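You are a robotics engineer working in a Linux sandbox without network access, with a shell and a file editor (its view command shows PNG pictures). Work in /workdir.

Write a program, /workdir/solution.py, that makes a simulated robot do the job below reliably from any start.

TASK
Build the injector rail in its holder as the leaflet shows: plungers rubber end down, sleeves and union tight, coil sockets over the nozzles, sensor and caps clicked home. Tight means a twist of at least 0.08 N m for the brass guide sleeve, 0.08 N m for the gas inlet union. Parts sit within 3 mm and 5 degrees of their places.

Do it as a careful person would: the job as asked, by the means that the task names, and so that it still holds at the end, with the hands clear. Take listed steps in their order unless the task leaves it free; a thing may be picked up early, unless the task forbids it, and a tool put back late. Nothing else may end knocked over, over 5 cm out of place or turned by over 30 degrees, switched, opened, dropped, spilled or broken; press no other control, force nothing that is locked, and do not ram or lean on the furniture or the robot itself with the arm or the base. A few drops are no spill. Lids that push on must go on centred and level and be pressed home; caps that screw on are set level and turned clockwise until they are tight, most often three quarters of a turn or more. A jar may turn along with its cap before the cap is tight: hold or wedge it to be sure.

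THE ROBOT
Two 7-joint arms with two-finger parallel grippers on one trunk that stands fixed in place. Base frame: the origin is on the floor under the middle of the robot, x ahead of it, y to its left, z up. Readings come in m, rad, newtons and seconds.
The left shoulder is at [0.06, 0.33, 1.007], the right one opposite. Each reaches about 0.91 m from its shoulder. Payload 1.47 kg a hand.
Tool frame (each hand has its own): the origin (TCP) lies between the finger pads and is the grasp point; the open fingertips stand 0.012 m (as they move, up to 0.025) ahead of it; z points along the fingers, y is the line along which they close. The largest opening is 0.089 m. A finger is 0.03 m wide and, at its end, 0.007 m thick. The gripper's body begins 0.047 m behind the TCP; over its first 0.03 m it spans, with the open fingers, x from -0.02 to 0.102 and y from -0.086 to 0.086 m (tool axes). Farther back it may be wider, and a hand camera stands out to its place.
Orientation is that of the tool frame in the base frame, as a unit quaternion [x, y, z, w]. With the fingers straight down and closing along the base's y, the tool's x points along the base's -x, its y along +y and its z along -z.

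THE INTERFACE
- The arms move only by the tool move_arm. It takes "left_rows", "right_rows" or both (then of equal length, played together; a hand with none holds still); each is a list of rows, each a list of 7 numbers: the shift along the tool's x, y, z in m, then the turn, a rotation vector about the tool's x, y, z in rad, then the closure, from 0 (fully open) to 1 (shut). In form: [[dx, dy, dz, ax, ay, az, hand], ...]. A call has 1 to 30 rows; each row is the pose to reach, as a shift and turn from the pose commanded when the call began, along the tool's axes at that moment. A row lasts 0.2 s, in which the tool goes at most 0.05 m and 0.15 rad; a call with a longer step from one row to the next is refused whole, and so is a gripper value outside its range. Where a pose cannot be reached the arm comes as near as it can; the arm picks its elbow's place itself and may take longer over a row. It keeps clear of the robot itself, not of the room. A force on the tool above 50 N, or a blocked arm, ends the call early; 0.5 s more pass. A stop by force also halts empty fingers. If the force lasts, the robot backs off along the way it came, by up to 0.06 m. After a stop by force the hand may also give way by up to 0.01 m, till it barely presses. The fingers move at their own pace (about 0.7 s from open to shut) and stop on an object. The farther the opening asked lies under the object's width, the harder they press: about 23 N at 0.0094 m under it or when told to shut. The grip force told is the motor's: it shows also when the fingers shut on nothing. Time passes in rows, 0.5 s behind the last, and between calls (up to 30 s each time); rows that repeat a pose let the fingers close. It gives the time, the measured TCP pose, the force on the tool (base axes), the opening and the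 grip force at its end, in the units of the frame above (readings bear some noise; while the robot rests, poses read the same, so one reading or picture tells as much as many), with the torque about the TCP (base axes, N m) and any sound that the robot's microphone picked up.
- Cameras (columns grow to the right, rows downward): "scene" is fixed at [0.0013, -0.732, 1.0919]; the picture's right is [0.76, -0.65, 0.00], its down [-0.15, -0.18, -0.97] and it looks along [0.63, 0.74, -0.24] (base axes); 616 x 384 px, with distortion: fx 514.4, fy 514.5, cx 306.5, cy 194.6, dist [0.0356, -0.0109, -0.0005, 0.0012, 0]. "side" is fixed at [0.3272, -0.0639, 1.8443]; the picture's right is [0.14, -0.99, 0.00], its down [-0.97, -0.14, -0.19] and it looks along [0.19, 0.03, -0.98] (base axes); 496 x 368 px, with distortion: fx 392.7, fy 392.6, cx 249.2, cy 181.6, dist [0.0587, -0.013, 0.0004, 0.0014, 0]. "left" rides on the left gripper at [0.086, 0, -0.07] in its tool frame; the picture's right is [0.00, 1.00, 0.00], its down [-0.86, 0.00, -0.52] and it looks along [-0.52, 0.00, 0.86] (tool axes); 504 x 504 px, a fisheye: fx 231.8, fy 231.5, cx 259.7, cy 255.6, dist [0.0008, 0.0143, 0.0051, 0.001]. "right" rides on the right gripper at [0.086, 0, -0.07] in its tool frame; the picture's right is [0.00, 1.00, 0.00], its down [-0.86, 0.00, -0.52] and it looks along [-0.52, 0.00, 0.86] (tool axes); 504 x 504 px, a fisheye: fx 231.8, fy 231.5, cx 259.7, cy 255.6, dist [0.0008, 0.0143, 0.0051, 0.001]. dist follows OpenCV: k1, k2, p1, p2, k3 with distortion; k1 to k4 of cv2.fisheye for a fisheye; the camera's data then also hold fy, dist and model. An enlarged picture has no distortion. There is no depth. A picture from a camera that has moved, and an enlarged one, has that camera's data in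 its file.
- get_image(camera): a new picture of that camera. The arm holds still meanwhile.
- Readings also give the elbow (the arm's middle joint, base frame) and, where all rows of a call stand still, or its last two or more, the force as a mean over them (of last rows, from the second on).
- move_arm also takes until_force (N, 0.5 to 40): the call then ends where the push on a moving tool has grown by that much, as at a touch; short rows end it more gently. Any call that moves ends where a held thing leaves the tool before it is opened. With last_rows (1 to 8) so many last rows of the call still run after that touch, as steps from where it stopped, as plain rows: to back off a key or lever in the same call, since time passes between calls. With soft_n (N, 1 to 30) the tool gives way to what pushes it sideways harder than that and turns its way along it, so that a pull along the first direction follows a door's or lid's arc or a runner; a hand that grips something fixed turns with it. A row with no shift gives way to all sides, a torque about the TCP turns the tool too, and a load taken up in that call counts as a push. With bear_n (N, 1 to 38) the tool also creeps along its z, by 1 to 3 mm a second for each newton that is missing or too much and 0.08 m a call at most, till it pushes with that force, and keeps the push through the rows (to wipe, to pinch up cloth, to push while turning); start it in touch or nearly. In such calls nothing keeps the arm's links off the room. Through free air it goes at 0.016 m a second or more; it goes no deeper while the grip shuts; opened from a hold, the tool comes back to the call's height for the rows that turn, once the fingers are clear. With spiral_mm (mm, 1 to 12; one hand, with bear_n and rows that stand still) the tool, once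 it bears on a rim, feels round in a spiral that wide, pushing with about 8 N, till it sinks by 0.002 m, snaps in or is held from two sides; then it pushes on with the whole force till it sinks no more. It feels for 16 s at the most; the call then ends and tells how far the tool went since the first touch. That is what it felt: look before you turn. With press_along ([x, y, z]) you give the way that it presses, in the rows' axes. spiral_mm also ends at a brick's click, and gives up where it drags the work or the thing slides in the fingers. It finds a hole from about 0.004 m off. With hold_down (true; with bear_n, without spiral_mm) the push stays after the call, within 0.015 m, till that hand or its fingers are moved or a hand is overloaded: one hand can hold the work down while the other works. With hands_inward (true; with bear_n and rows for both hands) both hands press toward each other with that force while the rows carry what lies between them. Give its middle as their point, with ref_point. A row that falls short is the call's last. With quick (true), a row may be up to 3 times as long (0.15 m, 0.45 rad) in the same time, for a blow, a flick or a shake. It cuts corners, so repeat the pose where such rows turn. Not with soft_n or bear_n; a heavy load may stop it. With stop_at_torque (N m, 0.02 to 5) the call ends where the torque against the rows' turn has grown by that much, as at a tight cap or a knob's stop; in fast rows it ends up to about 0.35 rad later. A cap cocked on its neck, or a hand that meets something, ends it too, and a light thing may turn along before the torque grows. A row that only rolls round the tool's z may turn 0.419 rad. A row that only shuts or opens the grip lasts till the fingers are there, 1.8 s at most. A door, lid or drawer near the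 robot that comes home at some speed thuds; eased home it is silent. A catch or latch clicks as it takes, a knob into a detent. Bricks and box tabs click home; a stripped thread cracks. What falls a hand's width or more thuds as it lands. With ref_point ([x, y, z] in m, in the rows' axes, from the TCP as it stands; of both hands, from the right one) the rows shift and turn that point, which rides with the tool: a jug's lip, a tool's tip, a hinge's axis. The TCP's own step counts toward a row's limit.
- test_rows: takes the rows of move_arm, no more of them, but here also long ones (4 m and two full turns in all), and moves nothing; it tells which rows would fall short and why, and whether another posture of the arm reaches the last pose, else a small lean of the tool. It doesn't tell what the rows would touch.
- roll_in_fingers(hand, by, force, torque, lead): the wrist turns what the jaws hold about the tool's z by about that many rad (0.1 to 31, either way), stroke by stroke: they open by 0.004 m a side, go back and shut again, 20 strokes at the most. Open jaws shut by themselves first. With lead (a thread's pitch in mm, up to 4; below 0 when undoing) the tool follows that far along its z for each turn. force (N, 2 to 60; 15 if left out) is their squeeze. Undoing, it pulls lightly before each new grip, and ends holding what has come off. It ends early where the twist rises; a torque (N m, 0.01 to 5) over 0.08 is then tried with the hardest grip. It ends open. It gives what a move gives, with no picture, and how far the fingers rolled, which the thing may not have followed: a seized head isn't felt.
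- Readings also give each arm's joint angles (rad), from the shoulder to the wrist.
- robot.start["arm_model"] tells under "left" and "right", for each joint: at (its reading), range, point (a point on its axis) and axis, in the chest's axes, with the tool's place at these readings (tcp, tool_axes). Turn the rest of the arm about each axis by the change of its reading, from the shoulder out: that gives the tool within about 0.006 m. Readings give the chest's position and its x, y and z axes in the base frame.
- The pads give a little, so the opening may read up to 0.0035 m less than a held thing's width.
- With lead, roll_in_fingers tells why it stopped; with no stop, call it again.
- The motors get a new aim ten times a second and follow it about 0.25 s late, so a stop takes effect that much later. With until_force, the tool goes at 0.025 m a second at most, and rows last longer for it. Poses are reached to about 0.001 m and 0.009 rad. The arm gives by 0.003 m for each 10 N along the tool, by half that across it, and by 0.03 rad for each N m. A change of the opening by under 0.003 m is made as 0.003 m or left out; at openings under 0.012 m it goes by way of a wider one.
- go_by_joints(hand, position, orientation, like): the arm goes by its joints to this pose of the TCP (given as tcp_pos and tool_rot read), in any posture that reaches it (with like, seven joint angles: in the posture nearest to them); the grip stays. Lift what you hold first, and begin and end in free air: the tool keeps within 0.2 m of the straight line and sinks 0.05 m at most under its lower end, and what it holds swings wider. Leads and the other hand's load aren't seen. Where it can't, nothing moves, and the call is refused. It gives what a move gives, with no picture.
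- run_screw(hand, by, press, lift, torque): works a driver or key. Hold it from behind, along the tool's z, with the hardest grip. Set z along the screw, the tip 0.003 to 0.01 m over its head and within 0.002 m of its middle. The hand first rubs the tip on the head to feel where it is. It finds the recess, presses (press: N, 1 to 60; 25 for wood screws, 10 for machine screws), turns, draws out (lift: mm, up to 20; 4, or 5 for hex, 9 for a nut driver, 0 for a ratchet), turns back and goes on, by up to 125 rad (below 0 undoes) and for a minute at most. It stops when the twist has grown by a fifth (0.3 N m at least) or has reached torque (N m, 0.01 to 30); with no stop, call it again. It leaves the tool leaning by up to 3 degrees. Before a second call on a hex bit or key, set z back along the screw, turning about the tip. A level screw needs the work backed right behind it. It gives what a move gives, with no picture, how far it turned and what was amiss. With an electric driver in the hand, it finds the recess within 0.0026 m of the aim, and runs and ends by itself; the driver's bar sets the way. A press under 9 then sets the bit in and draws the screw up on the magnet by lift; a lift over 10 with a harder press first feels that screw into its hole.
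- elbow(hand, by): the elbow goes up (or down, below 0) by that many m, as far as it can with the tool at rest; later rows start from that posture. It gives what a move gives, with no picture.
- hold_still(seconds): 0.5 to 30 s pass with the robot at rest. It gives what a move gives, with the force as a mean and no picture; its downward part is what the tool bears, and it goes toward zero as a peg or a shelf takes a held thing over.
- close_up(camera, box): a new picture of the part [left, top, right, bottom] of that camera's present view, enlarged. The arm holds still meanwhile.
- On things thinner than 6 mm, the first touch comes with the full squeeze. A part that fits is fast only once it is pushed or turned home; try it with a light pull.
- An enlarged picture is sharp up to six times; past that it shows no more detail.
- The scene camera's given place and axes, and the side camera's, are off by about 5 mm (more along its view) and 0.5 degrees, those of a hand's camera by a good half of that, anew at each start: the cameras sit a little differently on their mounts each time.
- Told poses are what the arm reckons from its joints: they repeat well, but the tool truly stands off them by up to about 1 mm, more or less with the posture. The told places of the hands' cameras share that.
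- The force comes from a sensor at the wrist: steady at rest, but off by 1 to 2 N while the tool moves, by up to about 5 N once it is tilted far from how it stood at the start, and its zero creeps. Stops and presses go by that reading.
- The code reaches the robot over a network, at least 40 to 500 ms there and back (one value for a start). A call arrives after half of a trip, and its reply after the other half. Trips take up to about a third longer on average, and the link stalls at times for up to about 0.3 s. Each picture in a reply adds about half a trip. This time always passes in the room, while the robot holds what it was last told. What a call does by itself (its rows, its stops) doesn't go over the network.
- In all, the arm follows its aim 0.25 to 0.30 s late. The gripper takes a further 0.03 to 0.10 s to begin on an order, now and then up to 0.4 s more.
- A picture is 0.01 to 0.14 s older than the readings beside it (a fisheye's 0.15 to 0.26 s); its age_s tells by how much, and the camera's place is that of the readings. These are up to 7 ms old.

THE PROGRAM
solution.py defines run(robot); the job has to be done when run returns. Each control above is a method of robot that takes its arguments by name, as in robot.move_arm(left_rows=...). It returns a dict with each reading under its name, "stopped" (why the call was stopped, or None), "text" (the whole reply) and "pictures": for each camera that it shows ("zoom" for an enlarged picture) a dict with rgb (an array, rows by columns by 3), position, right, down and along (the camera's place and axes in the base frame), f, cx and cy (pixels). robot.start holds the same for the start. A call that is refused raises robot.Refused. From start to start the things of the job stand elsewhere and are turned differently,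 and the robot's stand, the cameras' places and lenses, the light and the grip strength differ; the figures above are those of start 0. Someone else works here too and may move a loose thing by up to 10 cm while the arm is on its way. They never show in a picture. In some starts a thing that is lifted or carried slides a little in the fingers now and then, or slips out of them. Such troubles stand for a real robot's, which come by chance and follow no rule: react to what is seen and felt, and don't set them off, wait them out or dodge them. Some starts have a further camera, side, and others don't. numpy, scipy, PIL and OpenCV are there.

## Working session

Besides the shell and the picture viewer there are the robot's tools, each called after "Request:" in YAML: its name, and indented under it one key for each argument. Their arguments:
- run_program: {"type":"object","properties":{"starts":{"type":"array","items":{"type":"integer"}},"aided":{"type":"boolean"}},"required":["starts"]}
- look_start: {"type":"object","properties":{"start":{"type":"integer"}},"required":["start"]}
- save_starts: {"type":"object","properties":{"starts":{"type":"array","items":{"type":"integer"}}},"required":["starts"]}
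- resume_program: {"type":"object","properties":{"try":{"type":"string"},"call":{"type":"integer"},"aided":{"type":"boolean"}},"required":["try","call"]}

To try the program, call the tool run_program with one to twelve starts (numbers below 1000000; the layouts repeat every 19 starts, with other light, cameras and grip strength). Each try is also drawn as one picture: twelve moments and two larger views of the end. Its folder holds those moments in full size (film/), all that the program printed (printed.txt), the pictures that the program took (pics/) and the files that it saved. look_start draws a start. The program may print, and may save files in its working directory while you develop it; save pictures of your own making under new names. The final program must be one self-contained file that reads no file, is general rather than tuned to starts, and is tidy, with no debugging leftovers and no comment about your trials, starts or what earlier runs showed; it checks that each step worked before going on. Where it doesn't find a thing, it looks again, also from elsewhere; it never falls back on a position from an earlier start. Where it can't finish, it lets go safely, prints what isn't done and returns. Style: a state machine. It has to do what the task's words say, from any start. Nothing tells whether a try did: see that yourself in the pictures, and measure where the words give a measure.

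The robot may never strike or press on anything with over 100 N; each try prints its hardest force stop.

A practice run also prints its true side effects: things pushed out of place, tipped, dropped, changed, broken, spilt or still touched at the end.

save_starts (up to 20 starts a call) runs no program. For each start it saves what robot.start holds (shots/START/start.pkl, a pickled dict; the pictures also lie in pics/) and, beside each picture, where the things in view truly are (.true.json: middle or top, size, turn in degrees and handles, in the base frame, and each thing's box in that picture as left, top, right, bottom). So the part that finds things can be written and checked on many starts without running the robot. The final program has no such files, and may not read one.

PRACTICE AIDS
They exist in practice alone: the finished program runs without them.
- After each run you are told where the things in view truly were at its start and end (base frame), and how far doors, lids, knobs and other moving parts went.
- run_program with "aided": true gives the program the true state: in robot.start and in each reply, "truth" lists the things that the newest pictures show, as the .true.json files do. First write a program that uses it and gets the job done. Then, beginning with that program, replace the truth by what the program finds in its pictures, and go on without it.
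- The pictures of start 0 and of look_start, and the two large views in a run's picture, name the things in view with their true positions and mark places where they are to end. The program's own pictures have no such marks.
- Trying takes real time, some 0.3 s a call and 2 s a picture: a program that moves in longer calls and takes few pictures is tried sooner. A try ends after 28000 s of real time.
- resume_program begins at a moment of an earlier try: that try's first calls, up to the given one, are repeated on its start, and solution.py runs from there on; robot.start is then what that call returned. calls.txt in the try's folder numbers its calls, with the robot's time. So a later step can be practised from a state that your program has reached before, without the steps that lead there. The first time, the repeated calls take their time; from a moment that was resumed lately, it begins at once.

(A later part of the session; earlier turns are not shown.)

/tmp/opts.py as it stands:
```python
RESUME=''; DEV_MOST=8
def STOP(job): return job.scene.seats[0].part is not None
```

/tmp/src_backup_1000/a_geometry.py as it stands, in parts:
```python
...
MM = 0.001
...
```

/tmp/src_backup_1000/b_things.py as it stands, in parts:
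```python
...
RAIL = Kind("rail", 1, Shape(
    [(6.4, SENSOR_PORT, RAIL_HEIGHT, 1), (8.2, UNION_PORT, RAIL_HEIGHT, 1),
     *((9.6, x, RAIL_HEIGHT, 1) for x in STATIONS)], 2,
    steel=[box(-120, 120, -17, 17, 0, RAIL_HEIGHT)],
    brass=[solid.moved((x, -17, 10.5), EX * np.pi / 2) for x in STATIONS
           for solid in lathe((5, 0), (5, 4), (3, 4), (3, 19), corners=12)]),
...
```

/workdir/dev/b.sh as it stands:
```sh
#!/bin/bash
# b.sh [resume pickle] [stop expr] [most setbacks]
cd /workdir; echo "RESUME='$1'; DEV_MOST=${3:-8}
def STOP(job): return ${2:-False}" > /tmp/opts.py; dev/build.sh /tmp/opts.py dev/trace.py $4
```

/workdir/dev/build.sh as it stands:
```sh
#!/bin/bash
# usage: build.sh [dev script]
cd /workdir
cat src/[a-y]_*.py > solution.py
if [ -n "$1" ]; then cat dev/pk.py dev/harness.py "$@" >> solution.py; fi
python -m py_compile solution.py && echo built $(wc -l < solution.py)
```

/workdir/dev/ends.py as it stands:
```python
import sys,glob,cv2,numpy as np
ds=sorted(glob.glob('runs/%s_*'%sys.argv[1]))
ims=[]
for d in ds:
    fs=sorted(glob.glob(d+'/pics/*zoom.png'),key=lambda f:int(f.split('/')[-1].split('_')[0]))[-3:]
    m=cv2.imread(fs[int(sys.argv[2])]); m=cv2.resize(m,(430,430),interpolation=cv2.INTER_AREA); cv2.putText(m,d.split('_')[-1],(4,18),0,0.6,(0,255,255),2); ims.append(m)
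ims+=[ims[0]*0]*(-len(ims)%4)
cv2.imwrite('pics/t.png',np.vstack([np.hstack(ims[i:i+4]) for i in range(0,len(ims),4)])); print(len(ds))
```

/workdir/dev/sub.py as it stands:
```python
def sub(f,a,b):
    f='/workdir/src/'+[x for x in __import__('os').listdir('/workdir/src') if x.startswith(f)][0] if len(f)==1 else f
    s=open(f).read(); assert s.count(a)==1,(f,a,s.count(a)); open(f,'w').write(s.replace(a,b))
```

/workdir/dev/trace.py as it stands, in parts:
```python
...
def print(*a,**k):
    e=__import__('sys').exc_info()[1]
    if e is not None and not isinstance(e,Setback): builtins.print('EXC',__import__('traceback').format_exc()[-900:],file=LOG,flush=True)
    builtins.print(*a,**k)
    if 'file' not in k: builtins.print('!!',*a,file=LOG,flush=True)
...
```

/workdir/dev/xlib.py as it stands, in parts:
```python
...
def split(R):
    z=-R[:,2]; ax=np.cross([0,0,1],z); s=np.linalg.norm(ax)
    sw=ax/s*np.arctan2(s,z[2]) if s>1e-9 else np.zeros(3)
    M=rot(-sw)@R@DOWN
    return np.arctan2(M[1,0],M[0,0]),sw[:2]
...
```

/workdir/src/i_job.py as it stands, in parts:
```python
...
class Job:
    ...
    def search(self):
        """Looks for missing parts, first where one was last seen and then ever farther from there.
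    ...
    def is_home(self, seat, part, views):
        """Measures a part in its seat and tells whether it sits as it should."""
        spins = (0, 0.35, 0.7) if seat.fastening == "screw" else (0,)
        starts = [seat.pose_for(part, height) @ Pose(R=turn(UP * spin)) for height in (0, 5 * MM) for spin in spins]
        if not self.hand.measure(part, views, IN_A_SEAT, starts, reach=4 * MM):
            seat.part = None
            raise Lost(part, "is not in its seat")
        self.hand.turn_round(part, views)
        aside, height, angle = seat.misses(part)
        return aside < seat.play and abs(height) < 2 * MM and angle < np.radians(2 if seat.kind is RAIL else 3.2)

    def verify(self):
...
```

```bash
cd /workdir; cut -c1-230 runs/046_start140/trace.txt; ls runs/046_start140 | grep jpg | tr '\n' ' '; echo; for f in runs/040_*/trace.txt runs/036_*/trace.txt; do awk '/^VERIFY/{getline; print; exit}' $f; done
```

```text
SURVEY call 0 t 0 real 0
SEARCH call 62 t 101 real 69
PLAN call 62 t 101 real 69
APPROACH call 62 t 101 real 69 rail [0.51 0.04 0.01] tilt 0 left jaws 0 lean 0 open 48.0 -> rail
    measure rail  share 0.79 n 1 first 0.79 d [1.83 0.04 0.04] [ 0.01 -0.02  0.03]
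GRASP call 65 t 135 real 77
    measure rail  share 0.78 n 1 first 0.78 d [-0.35  0.43 -0.09] [-0.02  0.03  0.03]
ALIGN call 69 t 142 real 80
    work share 0.53 [ 0.96 -0.39  0.78] [-0.    0.    0.02]
    measure rail load share 0.78 n 1 first 0.78 d [1.09 0.69 0.67] [-0.01  0.01 -0.06]
    measure rail load share 0.78 n 1 first 0.78 d [-0.05 -0.17  0.71] [-0.19  0.02  0.01]
INSERT call 82 t 156 real 96
     83 move_arm {'until_force': 5} TOUCH w33.9 [-0.2  1.7 -3.9] [-1.36  0.27  3.26] [-0.04 -0.26 -0.19]
    measure rail load share 0.80 n 1 first 0.80 d [-0.4   0.11 -1.16] [ 0.04 -2.38 -0.07]
     85 move_arm {'bear_n': 8, 'spiral_mm': 3.5} the left tool went since the first touch: [0.0, 0.0002, -0.0063] stopped in row 3 (left hand): it sank and bears again, or is held from two sides; the commanded pose is now the meas
    measure rail load share 0.79 n 1 first 0.79 d [1.19 0.12 0.4 ] [-0.14  2.75 -0.19]
FASTEN call 86 t 166 real 103
     87 move_arm {}  w40.9 [0.1 0.3 0.6] 
     88 move_arm {}  w40.9 [0.  0.4 0.3] 
VERIFY call 88 t 169 real 104
    measure rail  share 0.80 n 1 first 0.80 d [1.34 0.63 1.99] [-0.03  0.05  0.16]
!! verify: the rail is not home
RECOVER call 90 t 169 real 105
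SEARCH call 92 t 174 real 107
PLAN call 92 t 174 real 107
APPROACH call 92 t 174 real 107 rail [0.64 0.   0.02] tilt 0 left jaws 0 lean -20 open 48.0 -> [ 0.48 -0.    0.  ]
    measure rail  share 0.78 n 1 first 0.78 d [ 0.1  -0.19 -0.12] [-0.01  0.03  0.01]
    work share 0.60 [-2.75  0.33 -1.14] [-0.    0.02  0.06]
GRASP call 95 t 177 real 109
    measure rail  share 0.79 n 1 first 0.79 d [ 0.02 -0.   -0.2 ] [-0.06  0.05  0.06]
PUT_DOWN call 99 t 184 real 112
    measure rail load share 0.76 n 1 first 0.76 d [-0.09  0.1   0.18] [-0.41 -0.29 -0.09]
     103 move_arm {'until_force': 4} TOUCH w33.9 [ 0.   0.2 -4.6] 
    measure rail  share 0.78 n 1 first 0.78 d [0.18 0.68 0.31] [-0.02  0.1  -0.01]
PLAN call 106 t 193 real 119
APPROACH call 106 t 193 real 119 rail [0.48 0.   0.01] tilt 0 left jaws 0 lean 0 open 48.0 -> rail
    measure rail  share 0.78 n 1 first 0.78 d [ 0.37 -0.22  0.28] [0.01 0.07 0.03]
GRASP call 109 t 196 real 121
    measure rail  share 0.79 n 1 first 0.79 d [-0.57  0.23 -0.42] [-0.02  0.02  0.  ]
ALIGN call 113 t 203 real 124
    work share 0.54 [ 2.84 -0.34  0.81] [-0.    0.01 -0.05]
    measure rail load share 0.79 n 1 first 0.79 d [-0.13  0.51  0.71] [-0.03 -0.28  0.29]
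    measure rail load share 0.78 n 1 first 0.78 d [-0.14 -0.34 -0.05] [-0.16 -0.03 -0.08]
INSERT call 125 t 212 real 133
     126 move_arm {'until_force': 5} TOUCH w33.9 [-0.4  1.7 -3.6] [-0.86  0.05  4.5 ] [-0.06 -0.55  0.15]
    measure rail load share 0.80 n 1 first 0.80 d [-0.17  0.5  -0.26] [ 0.12 -2.22  0.03]
     128 move_arm {'bear_n': 8, 'spiral_mm': 3.5} the left tool went since the first touch: [-0.0004, -0.0001, -0.0062] stopped in row 3 (left hand): it sank and bears again, or is held from two sides; the commanded pose is now th
    measure rail load share 0.80 n 1 first 0.80 d [ 0.62 -0.16 -0.05] [-0.12  3.04 -0.03]
FASTEN call 129 t 220 real 139
     130 move_arm {}  w40.9 [-0.5  0.4  0.9] 
     131 move_arm {}  w40.9 [-0.1  0.2  0.5] 
VERIFY call 131 t 223 real 140
    measure rail  share 0.80 n 1 first 0.80 d [0.88 0.71 1.78] [0.15 0.02 0.06]
!! dev stop
!! real 141 s, cpu 38 s
0065_approach_rail_0.jpg 0067_grasp_rail_1.jpg 0079_align_rail_2.jpg 0079_align_rail_3.jpg 0082_align_rail_4.jpg 0082_align_rail_5.jpg 0084_insert_rail_6.jpg 0086_insert_rail_7.jpg 0090_verify_rail_8.jpg 0090_verify_rail_9.jpg 0095_approach_rail_10.jpg 0097_grasp_rail_11.jpg 0102_put_down_rail_12.jpg 0106_put_down_rail_13.jpg 0109_approach_rail_14.jpg 0111_grasp_rail_15.jpg 0122_align_rail_16.jpg 0122_align_rail_17.jpg 0125_align_rail_18.jpg 0125_align_rail_19.jpg 0127_insert_rail_20.jpg 0129_insert_rail_21.jpg 0133_verify_rail_22.jpg 0133_verify_rail_23.jpg 
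    measure rail  share 0.79 n 1 first 0.79 d [1.21 0.76 0.82] [-0.05 -0.15  0.2 ]
    measure rail  share 0.83 n 1 first 0.83 d [ 0.7  -1.18  0.41] [ 0.16  0.06 -0.06]
    measure rail  share 0.74 n 1 first 0.74 d [1.14 0.89 0.92] [-0.14  0.25  0.02]
    measure rail  share 0.72 n 2 first 0.72 d [0.38 0.42 0.72] [-0.09 -0.04  0.12]
    measure rail  share 0.77 n 1 first 0.77 d [ 0.39 -0.21  0.49] [ 0.43 -0.04 -0.  ]
    measure rail  share 0.70 n 2 first 0.70 d [ 0.47  0.03 -0.75] [ 0.46 -0.06 -0.15]
    measure rail  share 0.72 n 2 first 0.72 d [1.71 0.31 0.73] [-0.1   0.38 -0.01]
    measure rail  share 0.77 n 1 first 0.77 d [ 0.13 -0.86  0.14] [0.29 0.14 0.07]
    measure rail  share 0.78 n 1 first 0.78 d [1.19 0.17 0.73] [-0.06 -0.23 -0.04]
    measure rail  share 0.71 n 2 first 0.71 d [ 0.26 -0.34 -1.11] [-0.68  0.12  0.05]
    measure rail  share 0.75 n 1 first 0.75 d [0.18 1.12 1.08] [-0.15  0.31  0.01]
    measure rail  share 0.80 n 1 first 0.80 d [ 0.77 -0.98  0.6 ] [ 0.41 -0.01  0.11]
    measure rail  share 0.74 n 1 first 0.74 d [ 1.09 -0.51  0.73] [ 0.89  0.01 -0.11]
    measure rail  share 0.80 n 1 first 0.80 d [1.39 0.74 1.22] [-0.16 -0.   -0.02]
    measure rail  share 0.75 n 1 first 0.75 d [ 0.46 -0.77 -0.51] [ 0.31  0.04 -0.17]
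    measure rail  share 0.72 n 2 first 0.72 d [ 1.32 -0.38 -0.17] [ 0.41 -0.04 -0.02]
    measure rail  share 0.74 n 1 first 0.74 d [0.21 0.77 0.23] [ 0.13 -0.05  0.42]
    measure rail  share 0.80 n 1 first 0.80 d [0.62 0.14 0.84] [-0.27  0.08  0.26]
    measure rail  share 0.78 n 1 first 0.78 d [ 0.27 -0.65  0.92] [ 0.48  0.03 -0.03]
    measure rail  share 0.73 n 1 first 0.73 d [0.89 0.67 0.71] [ 0.13  0.06 -0.07]
    measure rail  share 0.75 n 1 first 0.75 d [0.52 0.4  1.19] [-0.42  0.01  0.17]
    measure rail  share 0.77 n 1 first 0.77 d [ 0.63 -0.28  0.75] [ 0.25 -0.    0.06]
    measure rail  share 0.70 n 2 first 0.70 d [ 1.32 -0.36  1.01] [ 0.77 -0.21 -0.08]
    measure rail  share 0.81 n 1 first 0.81 d [0.55 0.68 0.93] [ 0.19  0.13 -0.03]
```

```bash
cd /workdir; python - <<'E'
import glob,re,collections,numpy as np
S=collections.defaultdict(list)
num=lambda s:np.array([float(x) for x in s.split()])
for f in glob.glob('runs/036_*/trace.txt')+glob.glob('runs/040_*/trace.txt')+glob.glob('runs/03[0-5]_*/trace.txt'):
    L=open(f).read().split('\n')
    for i,l in enumerate(L):
        if l.startswith('VERIFY') and i+3<len(L):
            w=re.search(r'work share \S+ \[([^\]]*)\]',L[i+1]); j=i+2 if w else i+1
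            m=re.search(r'measure (\w+) .*share (\S+).* d \[([^\]]*)\] \[([^\]]*)\]',L[j])
            if not m: continue
            d=num(m.group(3)); wz=num(w.group(1))[2] if w else 0
            bad=L[j+1].startswith('!!')
            S[m.group(1)].append((-d[2]-wz,float(m.group(2)),np.linalg.norm(num(m.group(4))[:2]),bad))
for k,v in S.items():
    v=np.array(v); ok=v[v[:,3]==0]
    print(k,len(v),'rejected',int(v[:,3].sum()),np.round(v[v[:,3]==1][:,:3],1).tolist(),'| height mean %.2f sd %.2f min %.2f max %.2f | share min %.2f | tilt max %.1f'%(ok[:,0].mean(),ok[:,0].std(),ok[:,0].min(),ok[:,0].max(),ok[:,1].min(),ok[:,2].max()))
E
```

```text
rail 57 rejected 1 [[-0.8, 0.8, 0.3]] | height mean -0.78 sd 0.50 min -1.69 max 1.11 | share min 0.69 | tilt max 0.9
plunger 219 rejected 0 [] | height mean 0.02 sd 0.18 min -0.66 max 0.44 | share min 0.71 | tilt max 0.5
sleeve 208 rejected 1 [[0.3, 0.8, 0.2]] | height mean -0.15 sd 0.24 min -0.84 max 0.59 | share min 0.73 | tilt max 0.6
sensor 51 rejected 1 [[0.7, 0.7, 0.3]] | height mean -0.25 sd 0.11 min -0.51 max 0.00 | share min 0.73 | tilt max 0.5
union 48 rejected 1 [[0.0, 0.2, 0.0]] | height mean -0.35 sd 0.26 min -1.52 max -0.03 | share min 0.56 | tilt max 1.0
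coil 190 rejected 1 [[6.0, 0.8, 2.2]] | height mean -1.08 sd 0.36 min -1.82 max -0.39 | share min 0.68 | tilt max 2.2
cap 183 rejected 0 [] | height mean -0.40 sd 0.37 min -1.23 max 0.50 | share min 0.74 | tilt max 0.9
```

```bash
cd /workdir; python - <<'E'
exec(open('dev/sub.py').read())
sub('i','''        return aside < seat.play and abs(height) < 2 * MM and angle < np.radians(2 if seat.kind is RAIL else 3.2)
''','''        return aside < seat.play and -4 * MM < height < 2 * MM and angle < np.radians(2 if seat.kind is RAIL else 3.2)
''')
sub('i','''        """Measures a part in its seat and tells whether it sits as it should."""
''','''        """Measures a part in its seat and tells whether it sits as it should. It cannot sink below its seat,
        so a reading that is somewhat low passes."""
''')
E
awk 'length>120' src/*.py | wc -l; dev/b.sh "" "job.scene.seats[2].part is not None" 8
```

```text
0
built 2348
```

Request:
run_program:
  starts: [140]

```text
start 140: the program ran to its end; ended at 211 s after 124 calls; force stops 0; side effects: none; picture: runs/047_start140/film.png
truly, at the start (base frame, m): injector rail middle [0.519, 0.033, 0.755], turned 69.0 degrees; injector plunger middle [0.765, 0.424, 0.758], turned 121.0 degrees; injector coil middle [0.533, 0.291, 0.755], turned 139.0 degrees; injector plunger middle [0.724, 0.278, 0.768], turned -86.0 degrees; injector coil middle [0.611, 0.229, 0.755], turned -98.0 degrees; injector plunger middle [0.726, 0.242, 0.768], turned -86.0 degrees; injector coil middle [0.671, -0.318, 0.755], turned 157.0 degrees; injector plunger middle [0.734, 0.056, 0.758], turned -45.0 degrees; injector coil middle [0.703, -0.009, 0.755], turned -84.0 degrees; brass guide sleeve middle [0.724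, -0.131, 0.75], turned -129.0 degrees; coil retaining cap middle [0.663, 0.445, 0.746], turned -168.0 degrees; brass guide sleeve middle [0.503, -0.149, 0.75], turned -1.0 degrees; coil retaining cap middle [0.497, 0.231, 0.746], turned -77.0 degrees; brass guide sleeve middle [0.693, -0.397, 0.75], turned -24.0 degrees; coil retaining cap middle [0.499, -0.235, 0.746], turned 124.0 degrees; brass guide sleeve middle [0.521, -0.311, 0.75], turned 176.0 degrees
truly, at the end (base frame, m): injector rail middle [0.625, 0.0, 0.763], turned -90.0 degrees; injector plunger middle [0.765, 0.424, 0.758], turned 121.0 degrees; injector coil middle [0.533, 0.291, 0.755], turned 139.0 degrees; injector plunger middle [0.635, 0.021, 0.78], turned -90.0 degrees; injector coil middle [0.611, 0.229, 0.755], turned -98.0 degrees; injector plunger middle [0.635, 0.063, 0.78], turned -89.0 degrees; injector coil middle [0.671, -0.318, 0.755], turned 157.0 degrees; injector plunger middle [0.734, 0.056, 0.758], turned -45.0 degrees; injector coil middle [0.703, -0.009, 0.755], turned -84.0 degrees; brass guide sleeve middle [0.724, -0.131, 0.75], turned -129.0 degrees; coil retaining cap middle [0.663, 0.445, 0.746], turned -168.0 degrees; brass guide sleeve middle [0.503, -0.149, 0.75], turned -1.0 degrees; coil retaining cap middle [0.497, 0.231, 0.746], turned -77.0 degrees; brass guide sleeve middle [0.693, -0.397, 0.75], turned -24.0 degrees; coil retaining cap middle [0.499, -0.235, 0.746], turned 124.0 degrees; brass guide sleeve middle [0.521, -0.311, 0.75], turned 176.0 degrees
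dev stop
real 120 s, cpu 39 s
```

```bash
cd /workdir; cat src/[a-z]_*.py > solution.py; cp solution.py /tmp/final_v3.py; diff /tmp/final_v2.py solution.py; python -c "import solution"; grep -n -i -E "open\(|pickle|imwrite|debug|trial|start [0-9]|runs/|truth" solution.py
```

```text
2157c2157,2158
<         """Measures a part in its seat and tells whether it sits as it should."""
---
>         """Measures a part in its seat and tells whether it sits as it should. It cannot sink below its seat,
>         so a reading that is somewhat low passes."""
2165c2166
<         return aside < seat.play and abs(height) < 2 * MM and angle < np.radians(2 if seat.kind is RAIL else 3.2)
---
>         return aside < seat.play and -4 * MM < height < 2 * MM and angle < np.radians(2 if seat.kind is RAIL else 3.2)
```

Request:
run_program:
  starts: [143,144,145,146,147,148,149,150,151,152,153,154]

```text
start 143: the program ran to its end; ended at 1647 s after 632 calls; force stops 0; side effects: none; picture: runs/048_start143/film.png
truly, at the start (base frame, m): injector rail middle [0.553, 0.008, 0.755], turned -89.0 degrees; injector plunger middle [0.656, 0.236, 0.746], turned 103.0 degrees; injector coil middle [0.646, 0.309, 0.755], turned 20.0 degrees; injector plunger middle [0.721, 0.178, 0.768], turned -85.0 degrees; injector coil middle [0.413, 0.02, 0.755], turned 102.0 degrees; injector plunger middle [0.724, 0.142, 0.768], turned -85.0 degrees; injector coil middle [0.475, -0.047, 0.755], turned -74.0 degrees; injector plunger middle [0.636, 0.218, 0.758], turned -48.0 degrees; injector coil middle [0.509, -0.307, 0.755], turned -29.0 degrees; brass guide sleeve middle [0.584, -0.359, 0.75], turned -66.0 degrees; coil retaining cap middle [0.725, 0.309,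 0.746], turned -80.0 degrees; brass guide sleeve middle [0.527, -0.192, 0.75], turned 55.0 degrees; coil retaining cap middle [0.554, 0.184, 0.746], turned 19.0 degrees; brass guide sleeve middle [0.822, -0.327, 0.75], turned 174.0 degrees; coil retaining cap middle [0.721, -0.304, 0.746], turned -32.0 degrees; brass guide sleeve middle [0.406, -0.152, 0.75], turned 101.0 degrees
truly, at the end (base frame, m): injector rail middle [0.626, 0.0, 0.763], turned -90.0 degrees; injector plunger middle [0.636, -0.063, 0.78], turned 35.0 degrees; injector coil middle [0.63, -0.021, 0.802], turned -90.0 degrees; injector plunger middle [0.636, 0.021, 0.78], turned -73.0 degrees; injector coil middle [0.629, 0.021, 0.802], turned -88.0 degrees; injector plunger middle [0.635, 0.063, 0.78], turned -83.0 degrees; injector coil middle [0.629, -0.063, 0.802], turned -91.0 degrees; injector plunger middle [0.635, -0.021, 0.78], turned -44.0 degrees; injector coil middle [0.629, 0.063, 0.802], turned -89.0 degrees; brass guide sleeve middle [0.635, -0.021, 0.799], turned 150.0 degrees; coil retaining cap middle [0.635, 0.021, 0.824], turned -81.0 degrees; brass guide sleeve middle [0.635, 0.063, 0.799], turned -164.0 degrees; coil retaining cap middle [0.635, 0.063, 0.824], turned 19.0 degrees; brass guide sleeve middle [0.635, 0.021, 0.799], turned -22.0 degrees; coil retaining cap middle [0.635, -0.021, 0.824], turned -30.0 degrees; brass guide sleeve middle [0.635, -0.063, 0.799], turned -42.0 degrees
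approach: a sleeve is not where it was
The injector rail is built.

start 144: the program ran to its end; ended at 1849 s after 738 calls; force stops 0; side effects: none; picture: runs/048_start144/film.png
truly, at the start (base frame, m): injector rail middle [0.531, 0.066, 0.755], turned 39.0 degrees; injector plunger middle [0.708, 0.524, 0.758], turned 133.0 degrees; injector coil middle [0.607, 0.406, 0.755], turned 73.0 degrees; injector plunger middle [0.735, 0.38, 0.768], turned -90.0 degrees; injector coil middle [0.594, 0.316, 0.755], turned -111.0 degrees; injector plunger middle [0.675, 0.346, 0.758], turned -139.0 degrees; injector coil middle [0.675, -0.104, 0.755], turned 42.0 degrees; injector plunger middle [0.494, 0.243, 0.758], turned 140.0 degrees; injector coil middle [0.768, -0.236, 0.755], turned -171.0 degrees; brass guide sleeve middle [0.652, -0.289, 0.75], turned 127.0 degrees; coil retaining cap middle [0.823, 0.475, 0.746], turned 130.0 degrees; brass guide sleeve middle [0.585, -0.185, 0.75], turned -145.0 degrees; coil retaining cap middle [0.622, 0.218, 0.746], turned 165.0 degrees; brass guide sleeve middle [0.449, -0.287, 0.75], turned -61.0 degrees; coil retaining cap middle [0.714, -0.229, 0.746], turned 116.0 degrees; brass guide sleeve middle [0.784, -0.075, 0.75], turned -128.0 degrees
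truly, at the end (base frame, m): injector rail middle [0.676, 0.099, 0.763], turned -90.0 degrees; injector plunger middle [0.686, 0.036, 0.78], turned 133.0 degrees; injector coil middle [0.679, 0.078, 0.802], turned -89.0 degrees; injector plunger middle [0.685, 0.079, 0.78], turned -89.0 degrees; injector coil middle [0.679, 0.162, 0.802], turned -91.0 degrees; injector plunger middle [0.685, 0.12, 0.78], turned -145.0 degrees; injector coil middle [0.679, 0.036, 0.802], turned -89.0 degrees; injector plunger middle [0.685, 0.162, 0.78], turned 146.0 degrees; injector coil middle [0.679, 0.12, 0.802], turned -90.0 degrees; brass guide sleeve middle [0.685, 0.078, 0.799], turned -59.0 degrees; coil retaining cap middle [0.685, 0.162, 0.824], turned 129.0 degrees; brass guide sleeve middle [0.685, 0.036, 0.799], turned 46.0 degrees; coil retaining cap middle [0.685, 0.12, 0.824], turned 168.0 degrees; brass guide sleeve middle [0.685, 0.12, 0.799], turned 128.0 degrees; coil retaining cap middle [0.685, 0.078, 0.824], turned 117.0 degrees; brass guide sleeve middle [0.685, 0.162, 0.799], turned 105.0 degrees
put_down: a sensor did not stay as it was set down
approach: a union is not where it was
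approach: a union is not where it was
The injector rail is built.

start 145: the program ran to its end; ended at 1512 s after 599 calls; force stops 0; side effects: none; picture: runs/048_start145/film.png
truly, at the start (base frame, m): injector rail middle [0.499, -0.006, 0.755], turned -57.0 degrees; injector plunger middle [0.569, 0.334, 0.758], turned -32.0 degrees; injector coil middle [0.751, 0.328, 0.755], turned 8.0 degrees; injector plunger middle [0.685, 0.33, 0.768], turned -90.0 degrees; injector coil middle [0.55, 0.171, 0.755], turned -152.0 degrees; injector plunger middle [0.685, 0.294, 0.768], turned -90.0 degrees; injector coil middle [0.745, 0.027, 0.755], turned 104.0 degrees; injector plunger middle [0.685, 0.258, 0.768], turned -90.0 degrees; injector coil middle [0.684, -0.054, 0.755], turned -139.0 degrees; brass guide sleeve middle [0.808, -0.285, 0.75], turned -138.0 degrees; coil retaining cap middle [0.621, 0.482, 0.746], turned -17.0 degrees; brass guide sleeve middle [0.689, -0.127, 0.75], turned 148.0 degrees; coil retaining cap middle [0.471, 0.144, 0.746], turned -44.0 degrees; brass guide sleeve middle [0.642, -0.263, 0.75], turned 0.0 degrees; coil retaining cap middle [0.542, -0.338, 0.746], turned -122.0 degrees; brass guide sleeve middle [0.533, -0.281, 0.75], turned 135.0 degrees
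truly, at the end (base frame, m): injector rail middle [0.626, 0.049, 0.763], turned -90.0 degrees; injector plunger middle [0.635, -0.014, 0.78], turned -39.0 degrees; injector coil middle [0.629, -0.014, 0.802], turned -90.0 degrees; injector plunger middle [0.635, 0.028, 0.78], turned -95.0 degrees; injector coil middle [0.629, 0.112, 0.802], turned -91.0 degrees; injector plunger middle [0.635, 0.07, 0.78], turned -79.0 degrees; injector coil middle [0.63, 0.028, 0.802], turned -90.0 degrees; injector plunger middle [0.636, 0.113, 0.78], turned -90.0 degrees; injector coil middle [0.629, 0.071, 0.802], turned -92.0 degrees; brass guide sleeve middle [0.635, 0.07, 0.799], turned -10.0 degrees; coil retaining cap middle [0.635, 0.07, 0.824], turned -15.0 degrees; brass guide sleeve middle [0.635, -0.014, 0.799], turned -30.0 degrees; coil retaining cap middle [0.635, 0.112, 0.824], turned -29.0 degrees; brass guide sleeve middle [0.635, 0.028, 0.799], turned 121.0 degrees; coil retaining cap middle [0.635, 0.028, 0.824], turned -125.0 degrees; brass guide sleeve middle [0.635, 0.112, 0.799], turned -45.0 degrees
approach: a union is not where it was
The injector rail is built.

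start 146: the program ran to its end; ended at 1367 s after 647 calls; force stops 0; side effects: none; picture: runs/048_start146/film.png
truly, at the start (base frame, m): injector rail middle [0.484, 0.031, 0.755], turned 134.0 degrees; injector plunger middle [0.668, 0.422, 0.758], turned -104.0 degrees; injector coil middle [0.713, 0.268, 0.755], turned -98.0 degrees; injector plunger middle [0.614, 0.273, 0.768], turned -71.0 degrees; injector coil middle [0.737, 0.107, 0.755], turned -167.0 degrees; injector plunger middle [0.626, 0.239, 0.768], turned -71.0 degrees; injector coil middle [0.521, -0.12, 0.755], turned -134.0 degrees; injector plunger middle [0.665, 0.16, 0.758], turned 5.0 degrees; injector coil middle [0.769, -0.05, 0.755], turned -59.0 degrees; brass guide sleeve middle [0.433, -0.11, 0.75], turned -172.0 degrees; coil retaining cap middle [0.627, 0.403, 0.746], turned 97.0 degrees; brass guide sleeve middle [0.66, -0.223, 0.75], turned -26.0 degrees; coil retaining cap middle [0.72, 0.019, 0.746], turned 90.0 degrees; brass guide sleeve middle [0.445, -0.294, 0.75], turned -166.0 degrees; coil retaining cap middle [0.71, -0.384, 0.746], turned 43.0 degrees; brass guide sleeve middle [0.498, -0.199, 0.75], turned 134.0 degrees
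truly, at the end (base frame, m): injector rail middle [0.626, 0.0, 0.763], turned -90.0 degrees; injector plunger middle [0.635, -0.063, 0.78], turned -108.0 degrees; injector coil middle [0.629, 0.021, 0.802], turned -90.0 degrees; injector plunger middle [0.635, -0.021, 0.78], turned -73.0 degrees; injector coil middle [0.629, 0.062, 0.802], turned -90.0 degrees; injector plunger middle [0.635, 0.021, 0.78], turned -83.0 degrees; injector coil middle [0.629, -0.063, 0.802], turned -90.0 degrees; injector plunger middle [0.635, 0.063, 0.78], turned 6.0 degrees; injector coil middle [0.629, -0.022, 0.802], turned -90.0 degrees; brass guide sleeve middle [0.635, 0.063, 0.799], turned 36.0 degrees; coil retaining cap middle [0.635, 0.063, 0.824], turned 98.0 degrees; brass guide sleeve middle [0.635, -0.063, 0.799], turned 120.0 degrees; coil retaining cap middle [0.635, 0.021, 0.824], turned 149.0 degrees; brass guide sleeve middle [0.635, 0.021, 0.799], turned 14.0 degrees; coil retaining cap middle [0.635, -0.021, 0.824], turned 48.0 degrees; brass guide sleeve middle [0.635, -0.021, 0.799], turned -45.0 degrees
grasp: a sleeve slipped out of the fingers
The injector rail is built.

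start 147: the program ran to its end; ended at 1514 s after 650 calls; force stops 0; side effects: none; picture: runs/048_start147/film.png
truly, at the start (base frame, m): injector rail middle [0.382, 0.153, 0.755], turned -34.0 degrees; injector plunger middle [0.361, 0.447, 0.758], turned -90.0 degrees; injector coil middle [0.418, 0.362, 0.755], turned -170.0 degrees; injector plunger middle [0.52, 0.364, 0.758], turned 129.0 degrees; injector coil middle [0.638, 0.226, 0.755], turned 180.0 degrees; injector plunger middle [0.611, 0.295, 0.758], turned -149.0 degrees; injector coil middle [0.312, -0.091, 0.755], turned -76.0 degrees; injector plunger middle [0.576, 0.192, 0.758], turned -31.0 degrees; injector coil middle [0.732, -0.207, 0.755], turned 53.0 degrees; brass guide sleeve middle [0.646, -0.001, 0.75], turned 117.0 degrees; coil retaining cap middle [0.444, 0.537, 0.746], turned -108.0 degrees; brass guide sleeve middle [0.636, -0.071, 0.75], turned -21.0 degrees; coil retaining cap middle [0.602, 0.111, 0.746], turned -170.0 degrees; brass guide sleeve middle [0.452, -0.074, 0.75], turned -147.0 degrees; coil retaining cap middle [0.428, -0.173, 0.746], turned -141.0 degrees; brass guide sleeve middle [0.539, -0.053, 0.75], turned -11.0 degrees
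truly, at the end (base frame, m): injector rail middle [0.525, 0.15, 0.763], turned -90.0 degrees; injector plunger middle [0.535, 0.128, 0.78], turned -95.0 degrees; injector coil middle [0.529, 0.171, 0.802], turned -90.0 degrees; injector plunger middle [0.535, 0.171, 0.78], turned 132.0 degrees; injector coil middle [0.529, 0.213, 0.802], turned -91.0 degrees; injector plunger middle [0.535, 0.213, 0.78], turned -145.0 degrees; injector coil middle [0.529, 0.128, 0.802], turned -90.0 degrees; injector plunger middle [0.535, 0.087, 0.78], turned -35.0 degrees; injector coil middle [0.529, 0.086, 0.802], turned -90.0 degrees; brass guide sleeve middle [0.535, 0.129, 0.799], turned -30.0 degrees; coil retaining cap middle [0.535, 0.213, 0.824], turned -108.0 degrees; brass guide sleeve middle [0.535, 0.171, 0.799], turned -106.0 degrees; coil retaining cap middle [0.535, 0.087, 0.824], turned -167.0 degrees; brass guide sleeve middle [0.535, 0.213, 0.799], turned 45.0 degrees; coil retaining cap middle [0.535, 0.129, 0.824], turned -136.0 degrees; brass guide sleeve middle [0.535, 0.087, 0.799], turned -38.0 degrees
inspect: the coil B has shifted
The injector rail is built.

start 148: the program ran to its end; ended at 1367 s after 612 calls; force stops 0; side effects: none; picture: runs/048_start148/film.png
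truly, at the start (base frame, m): injector rail middle [0.415, 0.0, 0.755], turned 125.0 degrees; injector plunger middle [0.635, 0.316, 0.768], turned -90.0 degrees; injector coil middle [0.381, 0.265, 0.755], turned 146.0 degrees; injector plunger middle [0.635, 0.28, 0.768], turned -90.0 degrees; injector coil middle [0.677, 0.082, 0.755], turned 103.0 degrees; injector plunger middle [0.68, 0.176, 0.758], turned -56.0 degrees; injector coil middle [0.534, -0.324, 0.755], turned 61.0 degrees; injector plunger middle [0.497, 0.195, 0.758], turned 141.0 degrees; injector coil middle [0.694, -0.028, 0.755], turned 158.0 degrees; brass guide sleeve middle [0.663, -0.208, 0.75], turned 107.0 degrees; coil retaining cap middle [0.54, 0.436, 0.746], turned 100.0 degrees; brass guide sleeve middle [0.72, -0.34, 0.75], turned 36.0 degrees; coil retaining cap middle [0.417, 0.187, 0.746], turned -44.0 degrees; brass guide sleeve middle [0.405, -0.244, 0.75], turned -148.0 degrees; coil retaining cap middle [0.43, -0.384, 0.746], turned 31.0 degrees; brass guide sleeve middle [0.614, -0.31, 0.75], turned -87.0 degrees
truly, at the end (base frame, m): injector rail middle [0.576, 0.0, 0.763], turned -90.0 degrees; injector plunger middle [0.585, -0.063, 0.78], turned -84.0 degrees; injector coil middle [0.579, -0.021, 0.802], turned -90.0 degrees; injector plunger middle [0.585, -0.021, 0.78], turned -86.0 degrees; injector coil middle [0.579, -0.063, 0.802], turned -89.0 degrees; injector plunger middle [0.585, 0.063, 0.78], turned -51.0 degrees; injector coil middle [0.579, 0.021, 0.802], turned -92.0 degrees; injector plunger middle [0.585, 0.021, 0.78], turned 148.0 degrees; injector coil middle [0.579, 0.063, 0.802], turned -90.0 degrees; brass guide sleeve middle [0.585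, 0.063, 0.799], turned -104.0 degrees; coil retaining cap middle [0.585, -0.021, 0.824], turned 100.0 degrees; brass guide sleeve middle [0.585, -0.021, 0.799], turned 123.0 degrees; coil retaining cap middle [0.585, 0.021, 0.824], turned -44.0 degrees; brass guide sleeve middle [0.585, 0.021, 0.799], turned 30.0 degrees; coil retaining cap middle [0.585, -0.063, 0.824], turned 28.0 degrees; brass guide sleeve middle [0.585, -0.063, 0.799], turned 120.0 degrees
The injector rail is built.

start 149: the program ran to its end; ended at 1620 s after 760 calls; force stops 0; side effects: none; picture: runs/048_start149/film.png
truly, at the start (base frame, m): injector rail middle [0.526, -0.059, 0.755], turned -138.0 degrees; injector plunger middle [0.82, 0.286, 0.746], turned -85.0 degrees; injector coil middle [0.58, 0.327, 0.755], turned -69.0 degrees; injector plunger middle [0.761, 0.209, 0.768], turned -91.0 degrees; injector coil middle [0.537, 0.129, 0.755], turned 127.0 degrees; injector plunger middle [0.76, 0.173, 0.768], turned -91.0 degrees; injector coil middle [0.76, -0.119, 0.755], turned 161.0 degrees; injector plunger middle [0.682, 0.118, 0.746], turned -170.0 degrees; injector coil middle [0.533, -0.382, 0.755], turned -54.0 degrees; brass guide sleeve middle [0.854, -0.376, 0.75], turned -175.0 degrees; coil retaining cap middle [0.661, 0.192, 0.746], turned -3.0 degrees; brass guide sleeve middle [0.791, -0.249, 0.75], turned 73.0 degrees; coil retaining cap middle [0.705, 0.15, 0.746], turned -82.0 degrees; brass guide sleeve middle [0.711, -0.283, 0.75], turned -101.0 degrees; coil retaining cap middle [0.576, -0.447, 0.746], turned 51.0 degrees; brass guide sleeve middle [0.672, -0.45, 0.75], turned -139.0 degrees
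truly, at the end (base frame, m): injector rail middle [0.676, -0.05, 0.763], turned -90.0 degrees; injector plunger middle [0.685, -0.029, 0.78], turned -146.0 degrees; injector coil middle [0.679, 0.013, 0.802], turned -88.0 degrees; injector plunger middle [0.685, 0.013, 0.78], turned -95.0 degrees; injector coil middle [0.679, -0.071, 0.802], turned -90.0 degrees; injector plunger middle [0.685, -0.072, 0.78], turned -150.0 degrees; injector coil middle [0.679, -0.029, 0.802], turned -90.0 degrees; injector plunger middle [0.685, -0.114, 0.78], turned -176.0 degrees; injector coil middle [0.679, -0.113, 0.802], turned -90.0 degrees; brass guide sleeve middle [0.685, -0.071, 0.799], turned -45.0 degrees; coil retaining cap middle [0.685, -0.029, 0.824], turned -4.0 degrees; brass guide sleeve middle [0.685, 0.013, 0.799], turned -45.0 degrees; coil retaining cap middle [0.685, 0.013, 0.824], turned -81.0 degrees; brass guide sleeve middle [0.685, -0.113, 0.799], turned 77.0 degrees; coil retaining cap middle [0.685, -0.071, 0.824], turned 52.0 degrees; brass guide sleeve middle [0.685, -0.029, 0.799], turned -15.0 degrees
align: a rail slipped out of the fingers
put_down: a plunger slipped out of the fingers
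approach: a plunger is not where it was
grasp: a plunger slipped out of the fingers
The injector rail is built.

start 150: the program ran to its end; ended at 1426 s after 617 calls; force stops 0; side effects: none; picture: runs/048_start150/film.png
truly, at the start (base frame, m): injector rail middle [0.484, 0.052, 0.755], turned 91.0 degrees; injector plunger middle [0.694, 0.331, 0.768], turned -58.0 degrees; injector coil middle [0.533, 0.284, 0.755], turned 170.0 degrees; injector plunger middle [0.713, 0.3, 0.768], turned -58.0 degrees; injector coil middle [0.682, 0.091, 0.755], turned -87.0 degrees; injector plunger middle [0.732, 0.27, 0.768], turned -58.0 degrees; injector coil middle [0.67, 0.023, 0.755], turned 46.0 degrees; injector plunger middle [0.751, 0.239, 0.768], turned -58.0 degrees; injector coil middle [0.338, -0.106, 0.755], turned -95.0 degrees; brass guide sleeve middle [0.671, -0.091, 0.75], turned 33.0 degrees; coil retaining cap middle [0.549, 0.417, 0.746], turned -2.0 degrees; brass guide sleeve middle [0.552, -0.407, 0.75], turned -119.0 degrees; coil retaining cap middle [0.341, 0.029, 0.746], turned -34.0 degrees; brass guide sleeve middle [0.683, -0.319, 0.75], turned -4.0 degrees; coil retaining cap middle [0.69, -0.212, 0.746], turned 164.0 degrees; brass guide sleeve middle [0.496, -0.226, 0.75], turned 172.0 degrees
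truly, at the end (base frame, m): injector rail middle [0.576, 0.0, 0.763], turned -90.0 degrees; injector plunger middle [0.585, -0.064, 0.78], turned -66.0 degrees; injector coil middle [0.579, 0.063, 0.802], turned -90.0 degrees; injector plunger middle [0.585, -0.022, 0.78], turned -54.0 degrees; injector coil middle [0.579, -0.022, 0.802], turned -89.0 degrees; injector plunger middle [0.585, 0.021, 0.78], turned -60.0 degrees; injector coil middle [0.579, -0.063, 0.802], turned -89.0 degrees; injector plunger middle [0.585, 0.063, 0.78], turned -64.0 degrees; injector coil middle [0.579, 0.02, 0.802], turned -88.0 degrees; brass guide sleeve middle [0.585, -0.021, 0.799], turned -60.0 degrees; coil retaining cap middle [0.585, -0.021, 0.824], turned -1.0 degrees; brass guide sleeve middle [0.585, -0.063, 0.799], turned -30.0 degrees; coil retaining cap middle [0.585, 0.021, 0.824], turned -35.0 degrees; brass guide sleeve middle [0.585, 0.021, 0.799], turned 149.0 degrees; coil retaining cap middle [0.585, -0.063, 0.824], turned 167.0 degrees; brass guide sleeve middle [0.585, 0.063, 0.799], turned 45.0 degrees
approach: a sleeve is not where it was
The injector rail is built.

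start 151: the program ran to its end; ended at 1299 s after 585 calls; force stops 0; side effects: none; picture: runs/048_start151/film.png
truly, at the start (base frame, m): injector rail middle [0.403, -0.028, 0.755], turned -99.0 degrees; injector plunger middle [0.531, 0.327, 0.758], turned -95.0 degrees; injector coil middle [0.602, 0.3, 0.755], turned 151.0 degrees; injector plunger middle [0.76, 0.313, 0.768], turned -95.0 degrees; injector coil middle [0.549, 0.159, 0.755], turned -161.0 degrees; injector plunger middle [0.756, 0.277, 0.768], turned -95.0 degrees; injector coil middle [0.542, -0.335, 0.755], turned 14.0 degrees; injector plunger middle [0.677, 0.232, 0.758], turned -128.0 degrees; injector coil middle [0.564, -0.182, 0.755], turned -46.0 degrees; brass guide sleeve middle [0.564, -0.113, 0.75], turned -77.0 degrees; coil retaining cap middle [0.614, 0.362, 0.746], turned 105.0 degrees; brass guide sleeve middle [0.729, 0.132, 0.75], turned 46.0 degrees; coil retaining cap middle [0.542, 0.078, 0.746], turned -92.0 degrees; brass guide sleeve middle [0.572, -0.42, 0.75], turned 8.0 degrees; coil retaining cap middle [0.482, -0.109, 0.746], turned -96.0 degrees; brass guide sleeve middle [0.739, 0.015, 0.75], turned -61.0 degrees
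truly, at the end (base frame, m): injector rail middle [0.626, 0.049, 0.763], turned -90.0 degrees; injector plunger middle [0.635, -0.014, 0.78], turned -103.0 degrees; injector coil middle [0.629, 0.112, 0.802], turned -91.0 degrees; injector plunger middle [0.635, 0.029, 0.78], turned -101.0 degrees; injector coil middle [0.629, 0.029, 0.802], turned -90.0 degrees; injector plunger middle [0.635, 0.07, 0.78], turned -97.0 degrees; injector coil middle [0.629, 0.071, 0.802], turned -90.0 degrees; injector plunger middle [0.635, 0.112, 0.78], turned -125.0 degrees; injector coil middle [0.629, -0.013, 0.802], turned -90.0 degrees; brass guide sleeve middle [0.635, -0.014, 0.799], turned 108.0 degrees; coil retaining cap middle [0.635, 0.07, 0.824], turned 104.0 degrees; brass guide sleeve middle [0.635, 0.07, 0.799], turned -135.0 degrees; coil retaining cap middle [0.635, -0.014, 0.824], turned -90.0 degrees; brass guide sleeve middle [0.635, 0.028, 0.799], turned -44.0 degrees; coil retaining cap middle [0.635, 0.112, 0.824], turned -95.0 degrees; brass guide sleeve middle [0.635, 0.112, 0.799], turned 62.0 degrees
The injector rail is built.

start 152: the program ran to its end; ended at 1549 s after 688 calls; force stops 0; side effects: none; picture: runs/048_start152/film.png
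truly, at the start (base frame, m): injector rail middle [0.556, -0.151, 0.755], turned 10.0 degrees; injector plunger middle [0.583, 0.321, 0.758], turned 164.0 degrees; injector coil middle [0.654, 0.348, 0.755], turned 4.0 degrees; injector plunger middle [0.753, 0.324, 0.768], turned -93.0 degrees; injector coil middle [0.539, 0.23, 0.755], turned 92.0 degrees; injector plunger middle [0.751, 0.288, 0.768], turned -93.0 degrees; injector coil middle [0.744, -0.369, 0.755], turned -18.0 degrees; injector plunger middle [0.653, 0.231, 0.758], turned 112.0 degrees; injector coil middle [0.49, -0.288, 0.755], turned 179.0 degrees; brass guide sleeve middle [0.742, -0.242, 0.75], turned 157.0 degrees; coil retaining cap middle [0.456, 0.183, 0.746], turned -43.0 degrees; brass guide sleeve middle [0.532, -0.231, 0.75], turned -177.0 degrees; coil retaining cap middle [0.611, 0.035, 0.746], turned -103.0 degrees; brass guide sleeve middle [0.646, -0.354, 0.75], turned 20.0 degrees; coil retaining cap middle [0.534, 0.089, 0.746], turned 132.0 degrees; brass guide sleeve middle [0.815, -0.146, 0.75], turned 180.0 degrees
truly, at the end (base frame, m): injector rail middle [0.675, 0.05, 0.763], turned -90.0 degrees; injector plunger middle [0.685, -0.013, 0.78], turned 158.0 degrees; injector coil middle [0.679, 0.113, 0.802], turned -90.0 degrees; injector plunger middle [0.685, 0.029, 0.78], turned -89.0 degrees; injector coil middle [0.679, 0.071, 0.802], turned -91.0 degrees; injector plunger middle [0.685, 0.071, 0.78], turned -94.0 degrees; injector coil middle [0.679, -0.013, 0.802], turned -90.0 degrees; injector plunger middle [0.685, 0.113, 0.78], turned 99.0 degrees; injector coil middle [0.679, 0.029, 0.802], turned -90.0 degrees; brass guide sleeve middle [0.685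, 0.113, 0.799], turned -60.0 degrees; coil retaining cap middle [0.685, 0.029, 0.824], turned -45.0 degrees; brass guide sleeve middle [0.685, 0.071, 0.799], turned 75.0 degrees; coil retaining cap middle [0.685, 0.113, 0.824], turned -103.0 degrees; brass guide sleeve middle [0.685, 0.029, 0.799], turned 113.0 degrees; coil retaining cap middle [0.685, 0.071, 0.824], turned 132.0 degrees; brass guide sleeve middle [0.685, -0.013, 0.799], turned -59.0 degrees
grasp: a sleeve slipped out of the fingers
grasp: a union slipped out of the fingers
align: a coil slipped out of the fingers
align: a coil slipped out of the fingers
approach: a coil is not where it was
The injector rail is built.

start 153: the program ran to its end; ended at 1545 s after 688 calls; force stops 0; side effects: none; picture: runs/048_start153/film.png
truly, at the start (base frame, m): injector rail middle [0.483, 0.054, 0.755], turned -136.0 degrees; injector plunger middle [0.679, 0.3, 0.768], turned -93.0 degrees; injector coil middle [0.79, 0.309, 0.755], turned -52.0 degrees; injector plunger middle [0.678, 0.264, 0.768], turned -93.0 degrees; injector coil middle [0.73, 0.082, 0.755], turned 126.0 degrees; injector plunger middle [0.676, 0.228, 0.768], turned -93.0 degrees; injector coil middle [0.476, -0.284, 0.755], turned 75.0 degrees; injector plunger middle [0.62, 0.141, 0.758], turned 66.0 degrees; injector coil middle [0.425, -0.17, 0.755], turned -55.0 degrees; brass guide sleeve middle [0.655, -0.46, 0.75], turned 140.0 degrees; coil retaining cap middle [0.764, 0.219, 0.746], turned -11.0 degrees; brass guide sleeve middle [0.69, -0.196, 0.75], turned -50.0 degrees; coil retaining cap middle [0.524, -0.087, 0.746], turned 85.0 degrees; brass guide sleeve middle [0.672, -0.338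, 0.75], turned 4.0 degrees; coil retaining cap middle [0.869, -0.32, 0.746], turned -122.0 degrees; brass guide sleeve middle [0.723, -0.071, 0.75], turned -28.0 degrees
truly, at the end (base frame, m): injector rail middle [0.626, -0.05, 0.763], turned -90.0 degrees; injector plunger middle [0.635, -0.113, 0.78], turned -87.0 degrees; injector coil middle [0.629, -0.071, 0.802], turned -90.0 degrees; injector plunger middle [0.635, -0.071, 0.78], turned -99.0 degrees; injector coil middle [0.629, 0.013, 0.802], turned -89.0 degrees; injector plunger middle [0.635, -0.029, 0.78], turned -86.0 degrees; injector coil middle [0.629, -0.029, 0.802], turned -91.0 degrees; injector plunger middle [0.635, 0.013, 0.78], turned 69.0 degrees; injector coil middle [0.629, -0.113, 0.802], turned -89.0 degrees; brass guide sleeve middle [0.635, 0.013, 0.799], turned -45.0 degrees; coil retaining cap middle [0.635, 0.013, 0.824], turned -11.0 degrees; brass guide sleeve middle [0.635, -0.113, 0.799], turned 141.0 degrees; coil retaining cap middle [0.635, -0.113, 0.824], turned 85.0 degrees; brass guide sleeve middle [0.635, -0.029, 0.799], turned 120.0 degrees; coil retaining cap middle [0.635, -0.071, 0.824], turned 177.0 degrees; brass guide sleeve middle [0.635, -0.071, 0.799], turned 150.0 degrees
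The injector rail is built.

start 154: the program ran to its end; ended at 1565 s after 670 calls; force stops 0; side effects: none; picture: runs/048_start154/film.png
truly, at the start (base frame, m): injector rail middle [0.479, 0.059, 0.755], turned -87.0 degrees; injector plunger middle [0.576, 0.394, 0.768], turned -89.0 degrees; injector coil middle [0.779, 0.438, 0.755], turned -149.0 degrees; injector plunger middle [0.576, 0.358, 0.768], turned -89.0 degrees; injector coil middle [0.705, 0.137, 0.755], turned -170.0 degrees; injector plunger middle [0.577, 0.322, 0.768], turned -89.0 degrees; injector coil middle [0.367, 0.192, 0.755], turned -171.0 degrees; injector plunger middle [0.69, 0.292, 0.758], turned 19.0 degrees; injector coil middle [0.649, 0.047, 0.755], turned -95.0 degrees; brass guide sleeve middle [0.764, -0.169, 0.75], turned 101.0 degrees; coil retaining cap middle [0.419, 0.4, 0.746], turned 67.0 degrees; brass guide sleeve middle [0.405, -0.185, 0.75], turned 46.0 degrees; coil retaining cap middle [0.333, 0.138, 0.746], turned 87.0 degrees; brass guide sleeve middle [0.601, -0.27, 0.75], turned 21.0 degrees; coil retaining cap middle [0.62, -0.335, 0.746], turned -132.0 degrees; brass guide sleeve middle [0.476, -0.095, 0.75], turned 5.0 degrees
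truly, at the end (base frame, m): injector rail middle [0.575, 0.099, 0.763], turned -90.0 degrees; injector plunger middle [0.585, 0.036, 0.78], turned -86.0 degrees; injector coil middle [0.579, 0.079, 0.802], turned -90.0 degrees; injector plunger middle [0.585, 0.078, 0.78], turned -81.0 degrees; injector coil middle [0.579, 0.163, 0.802], turned -92.0 degrees; injector plunger middle [0.585, 0.121, 0.78], turned -78.0 degrees; injector coil middle [0.579, 0.12, 0.802], turned -90.0 degrees; injector plunger middle [0.585, 0.163, 0.78], turned 12.0 degrees; injector coil middle [0.579, 0.037, 0.802], turned -90.0 degrees; brass guide sleeve middle [0.585, 0.12, 0.799], turned -100.0 degrees; coil retaining cap middle [0.585, 0.078, 0.824], turned 68.0 degrees; brass guide sleeve middle [0.585, 0.078, 0.799], turned -61.0 degrees; coil retaining cap middle [0.585, 0.12, 0.824], turned 83.0 degrees; brass guide sleeve middle [0.585, 0.162, 0.799], turned -38.0 degrees; coil retaining cap middle [0.585, 0.036, 0.824], turned -122.0 degrees; brass guide sleeve middle [0.585, 0.036, 0.799], turned 153.0 degrees
align: a union slipped out of the fingers
approach: a cap is not where it was
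The injector rail is built.
```

```bash
cd /workdir; python dev/ends.py 048 1
```

```text
12
```

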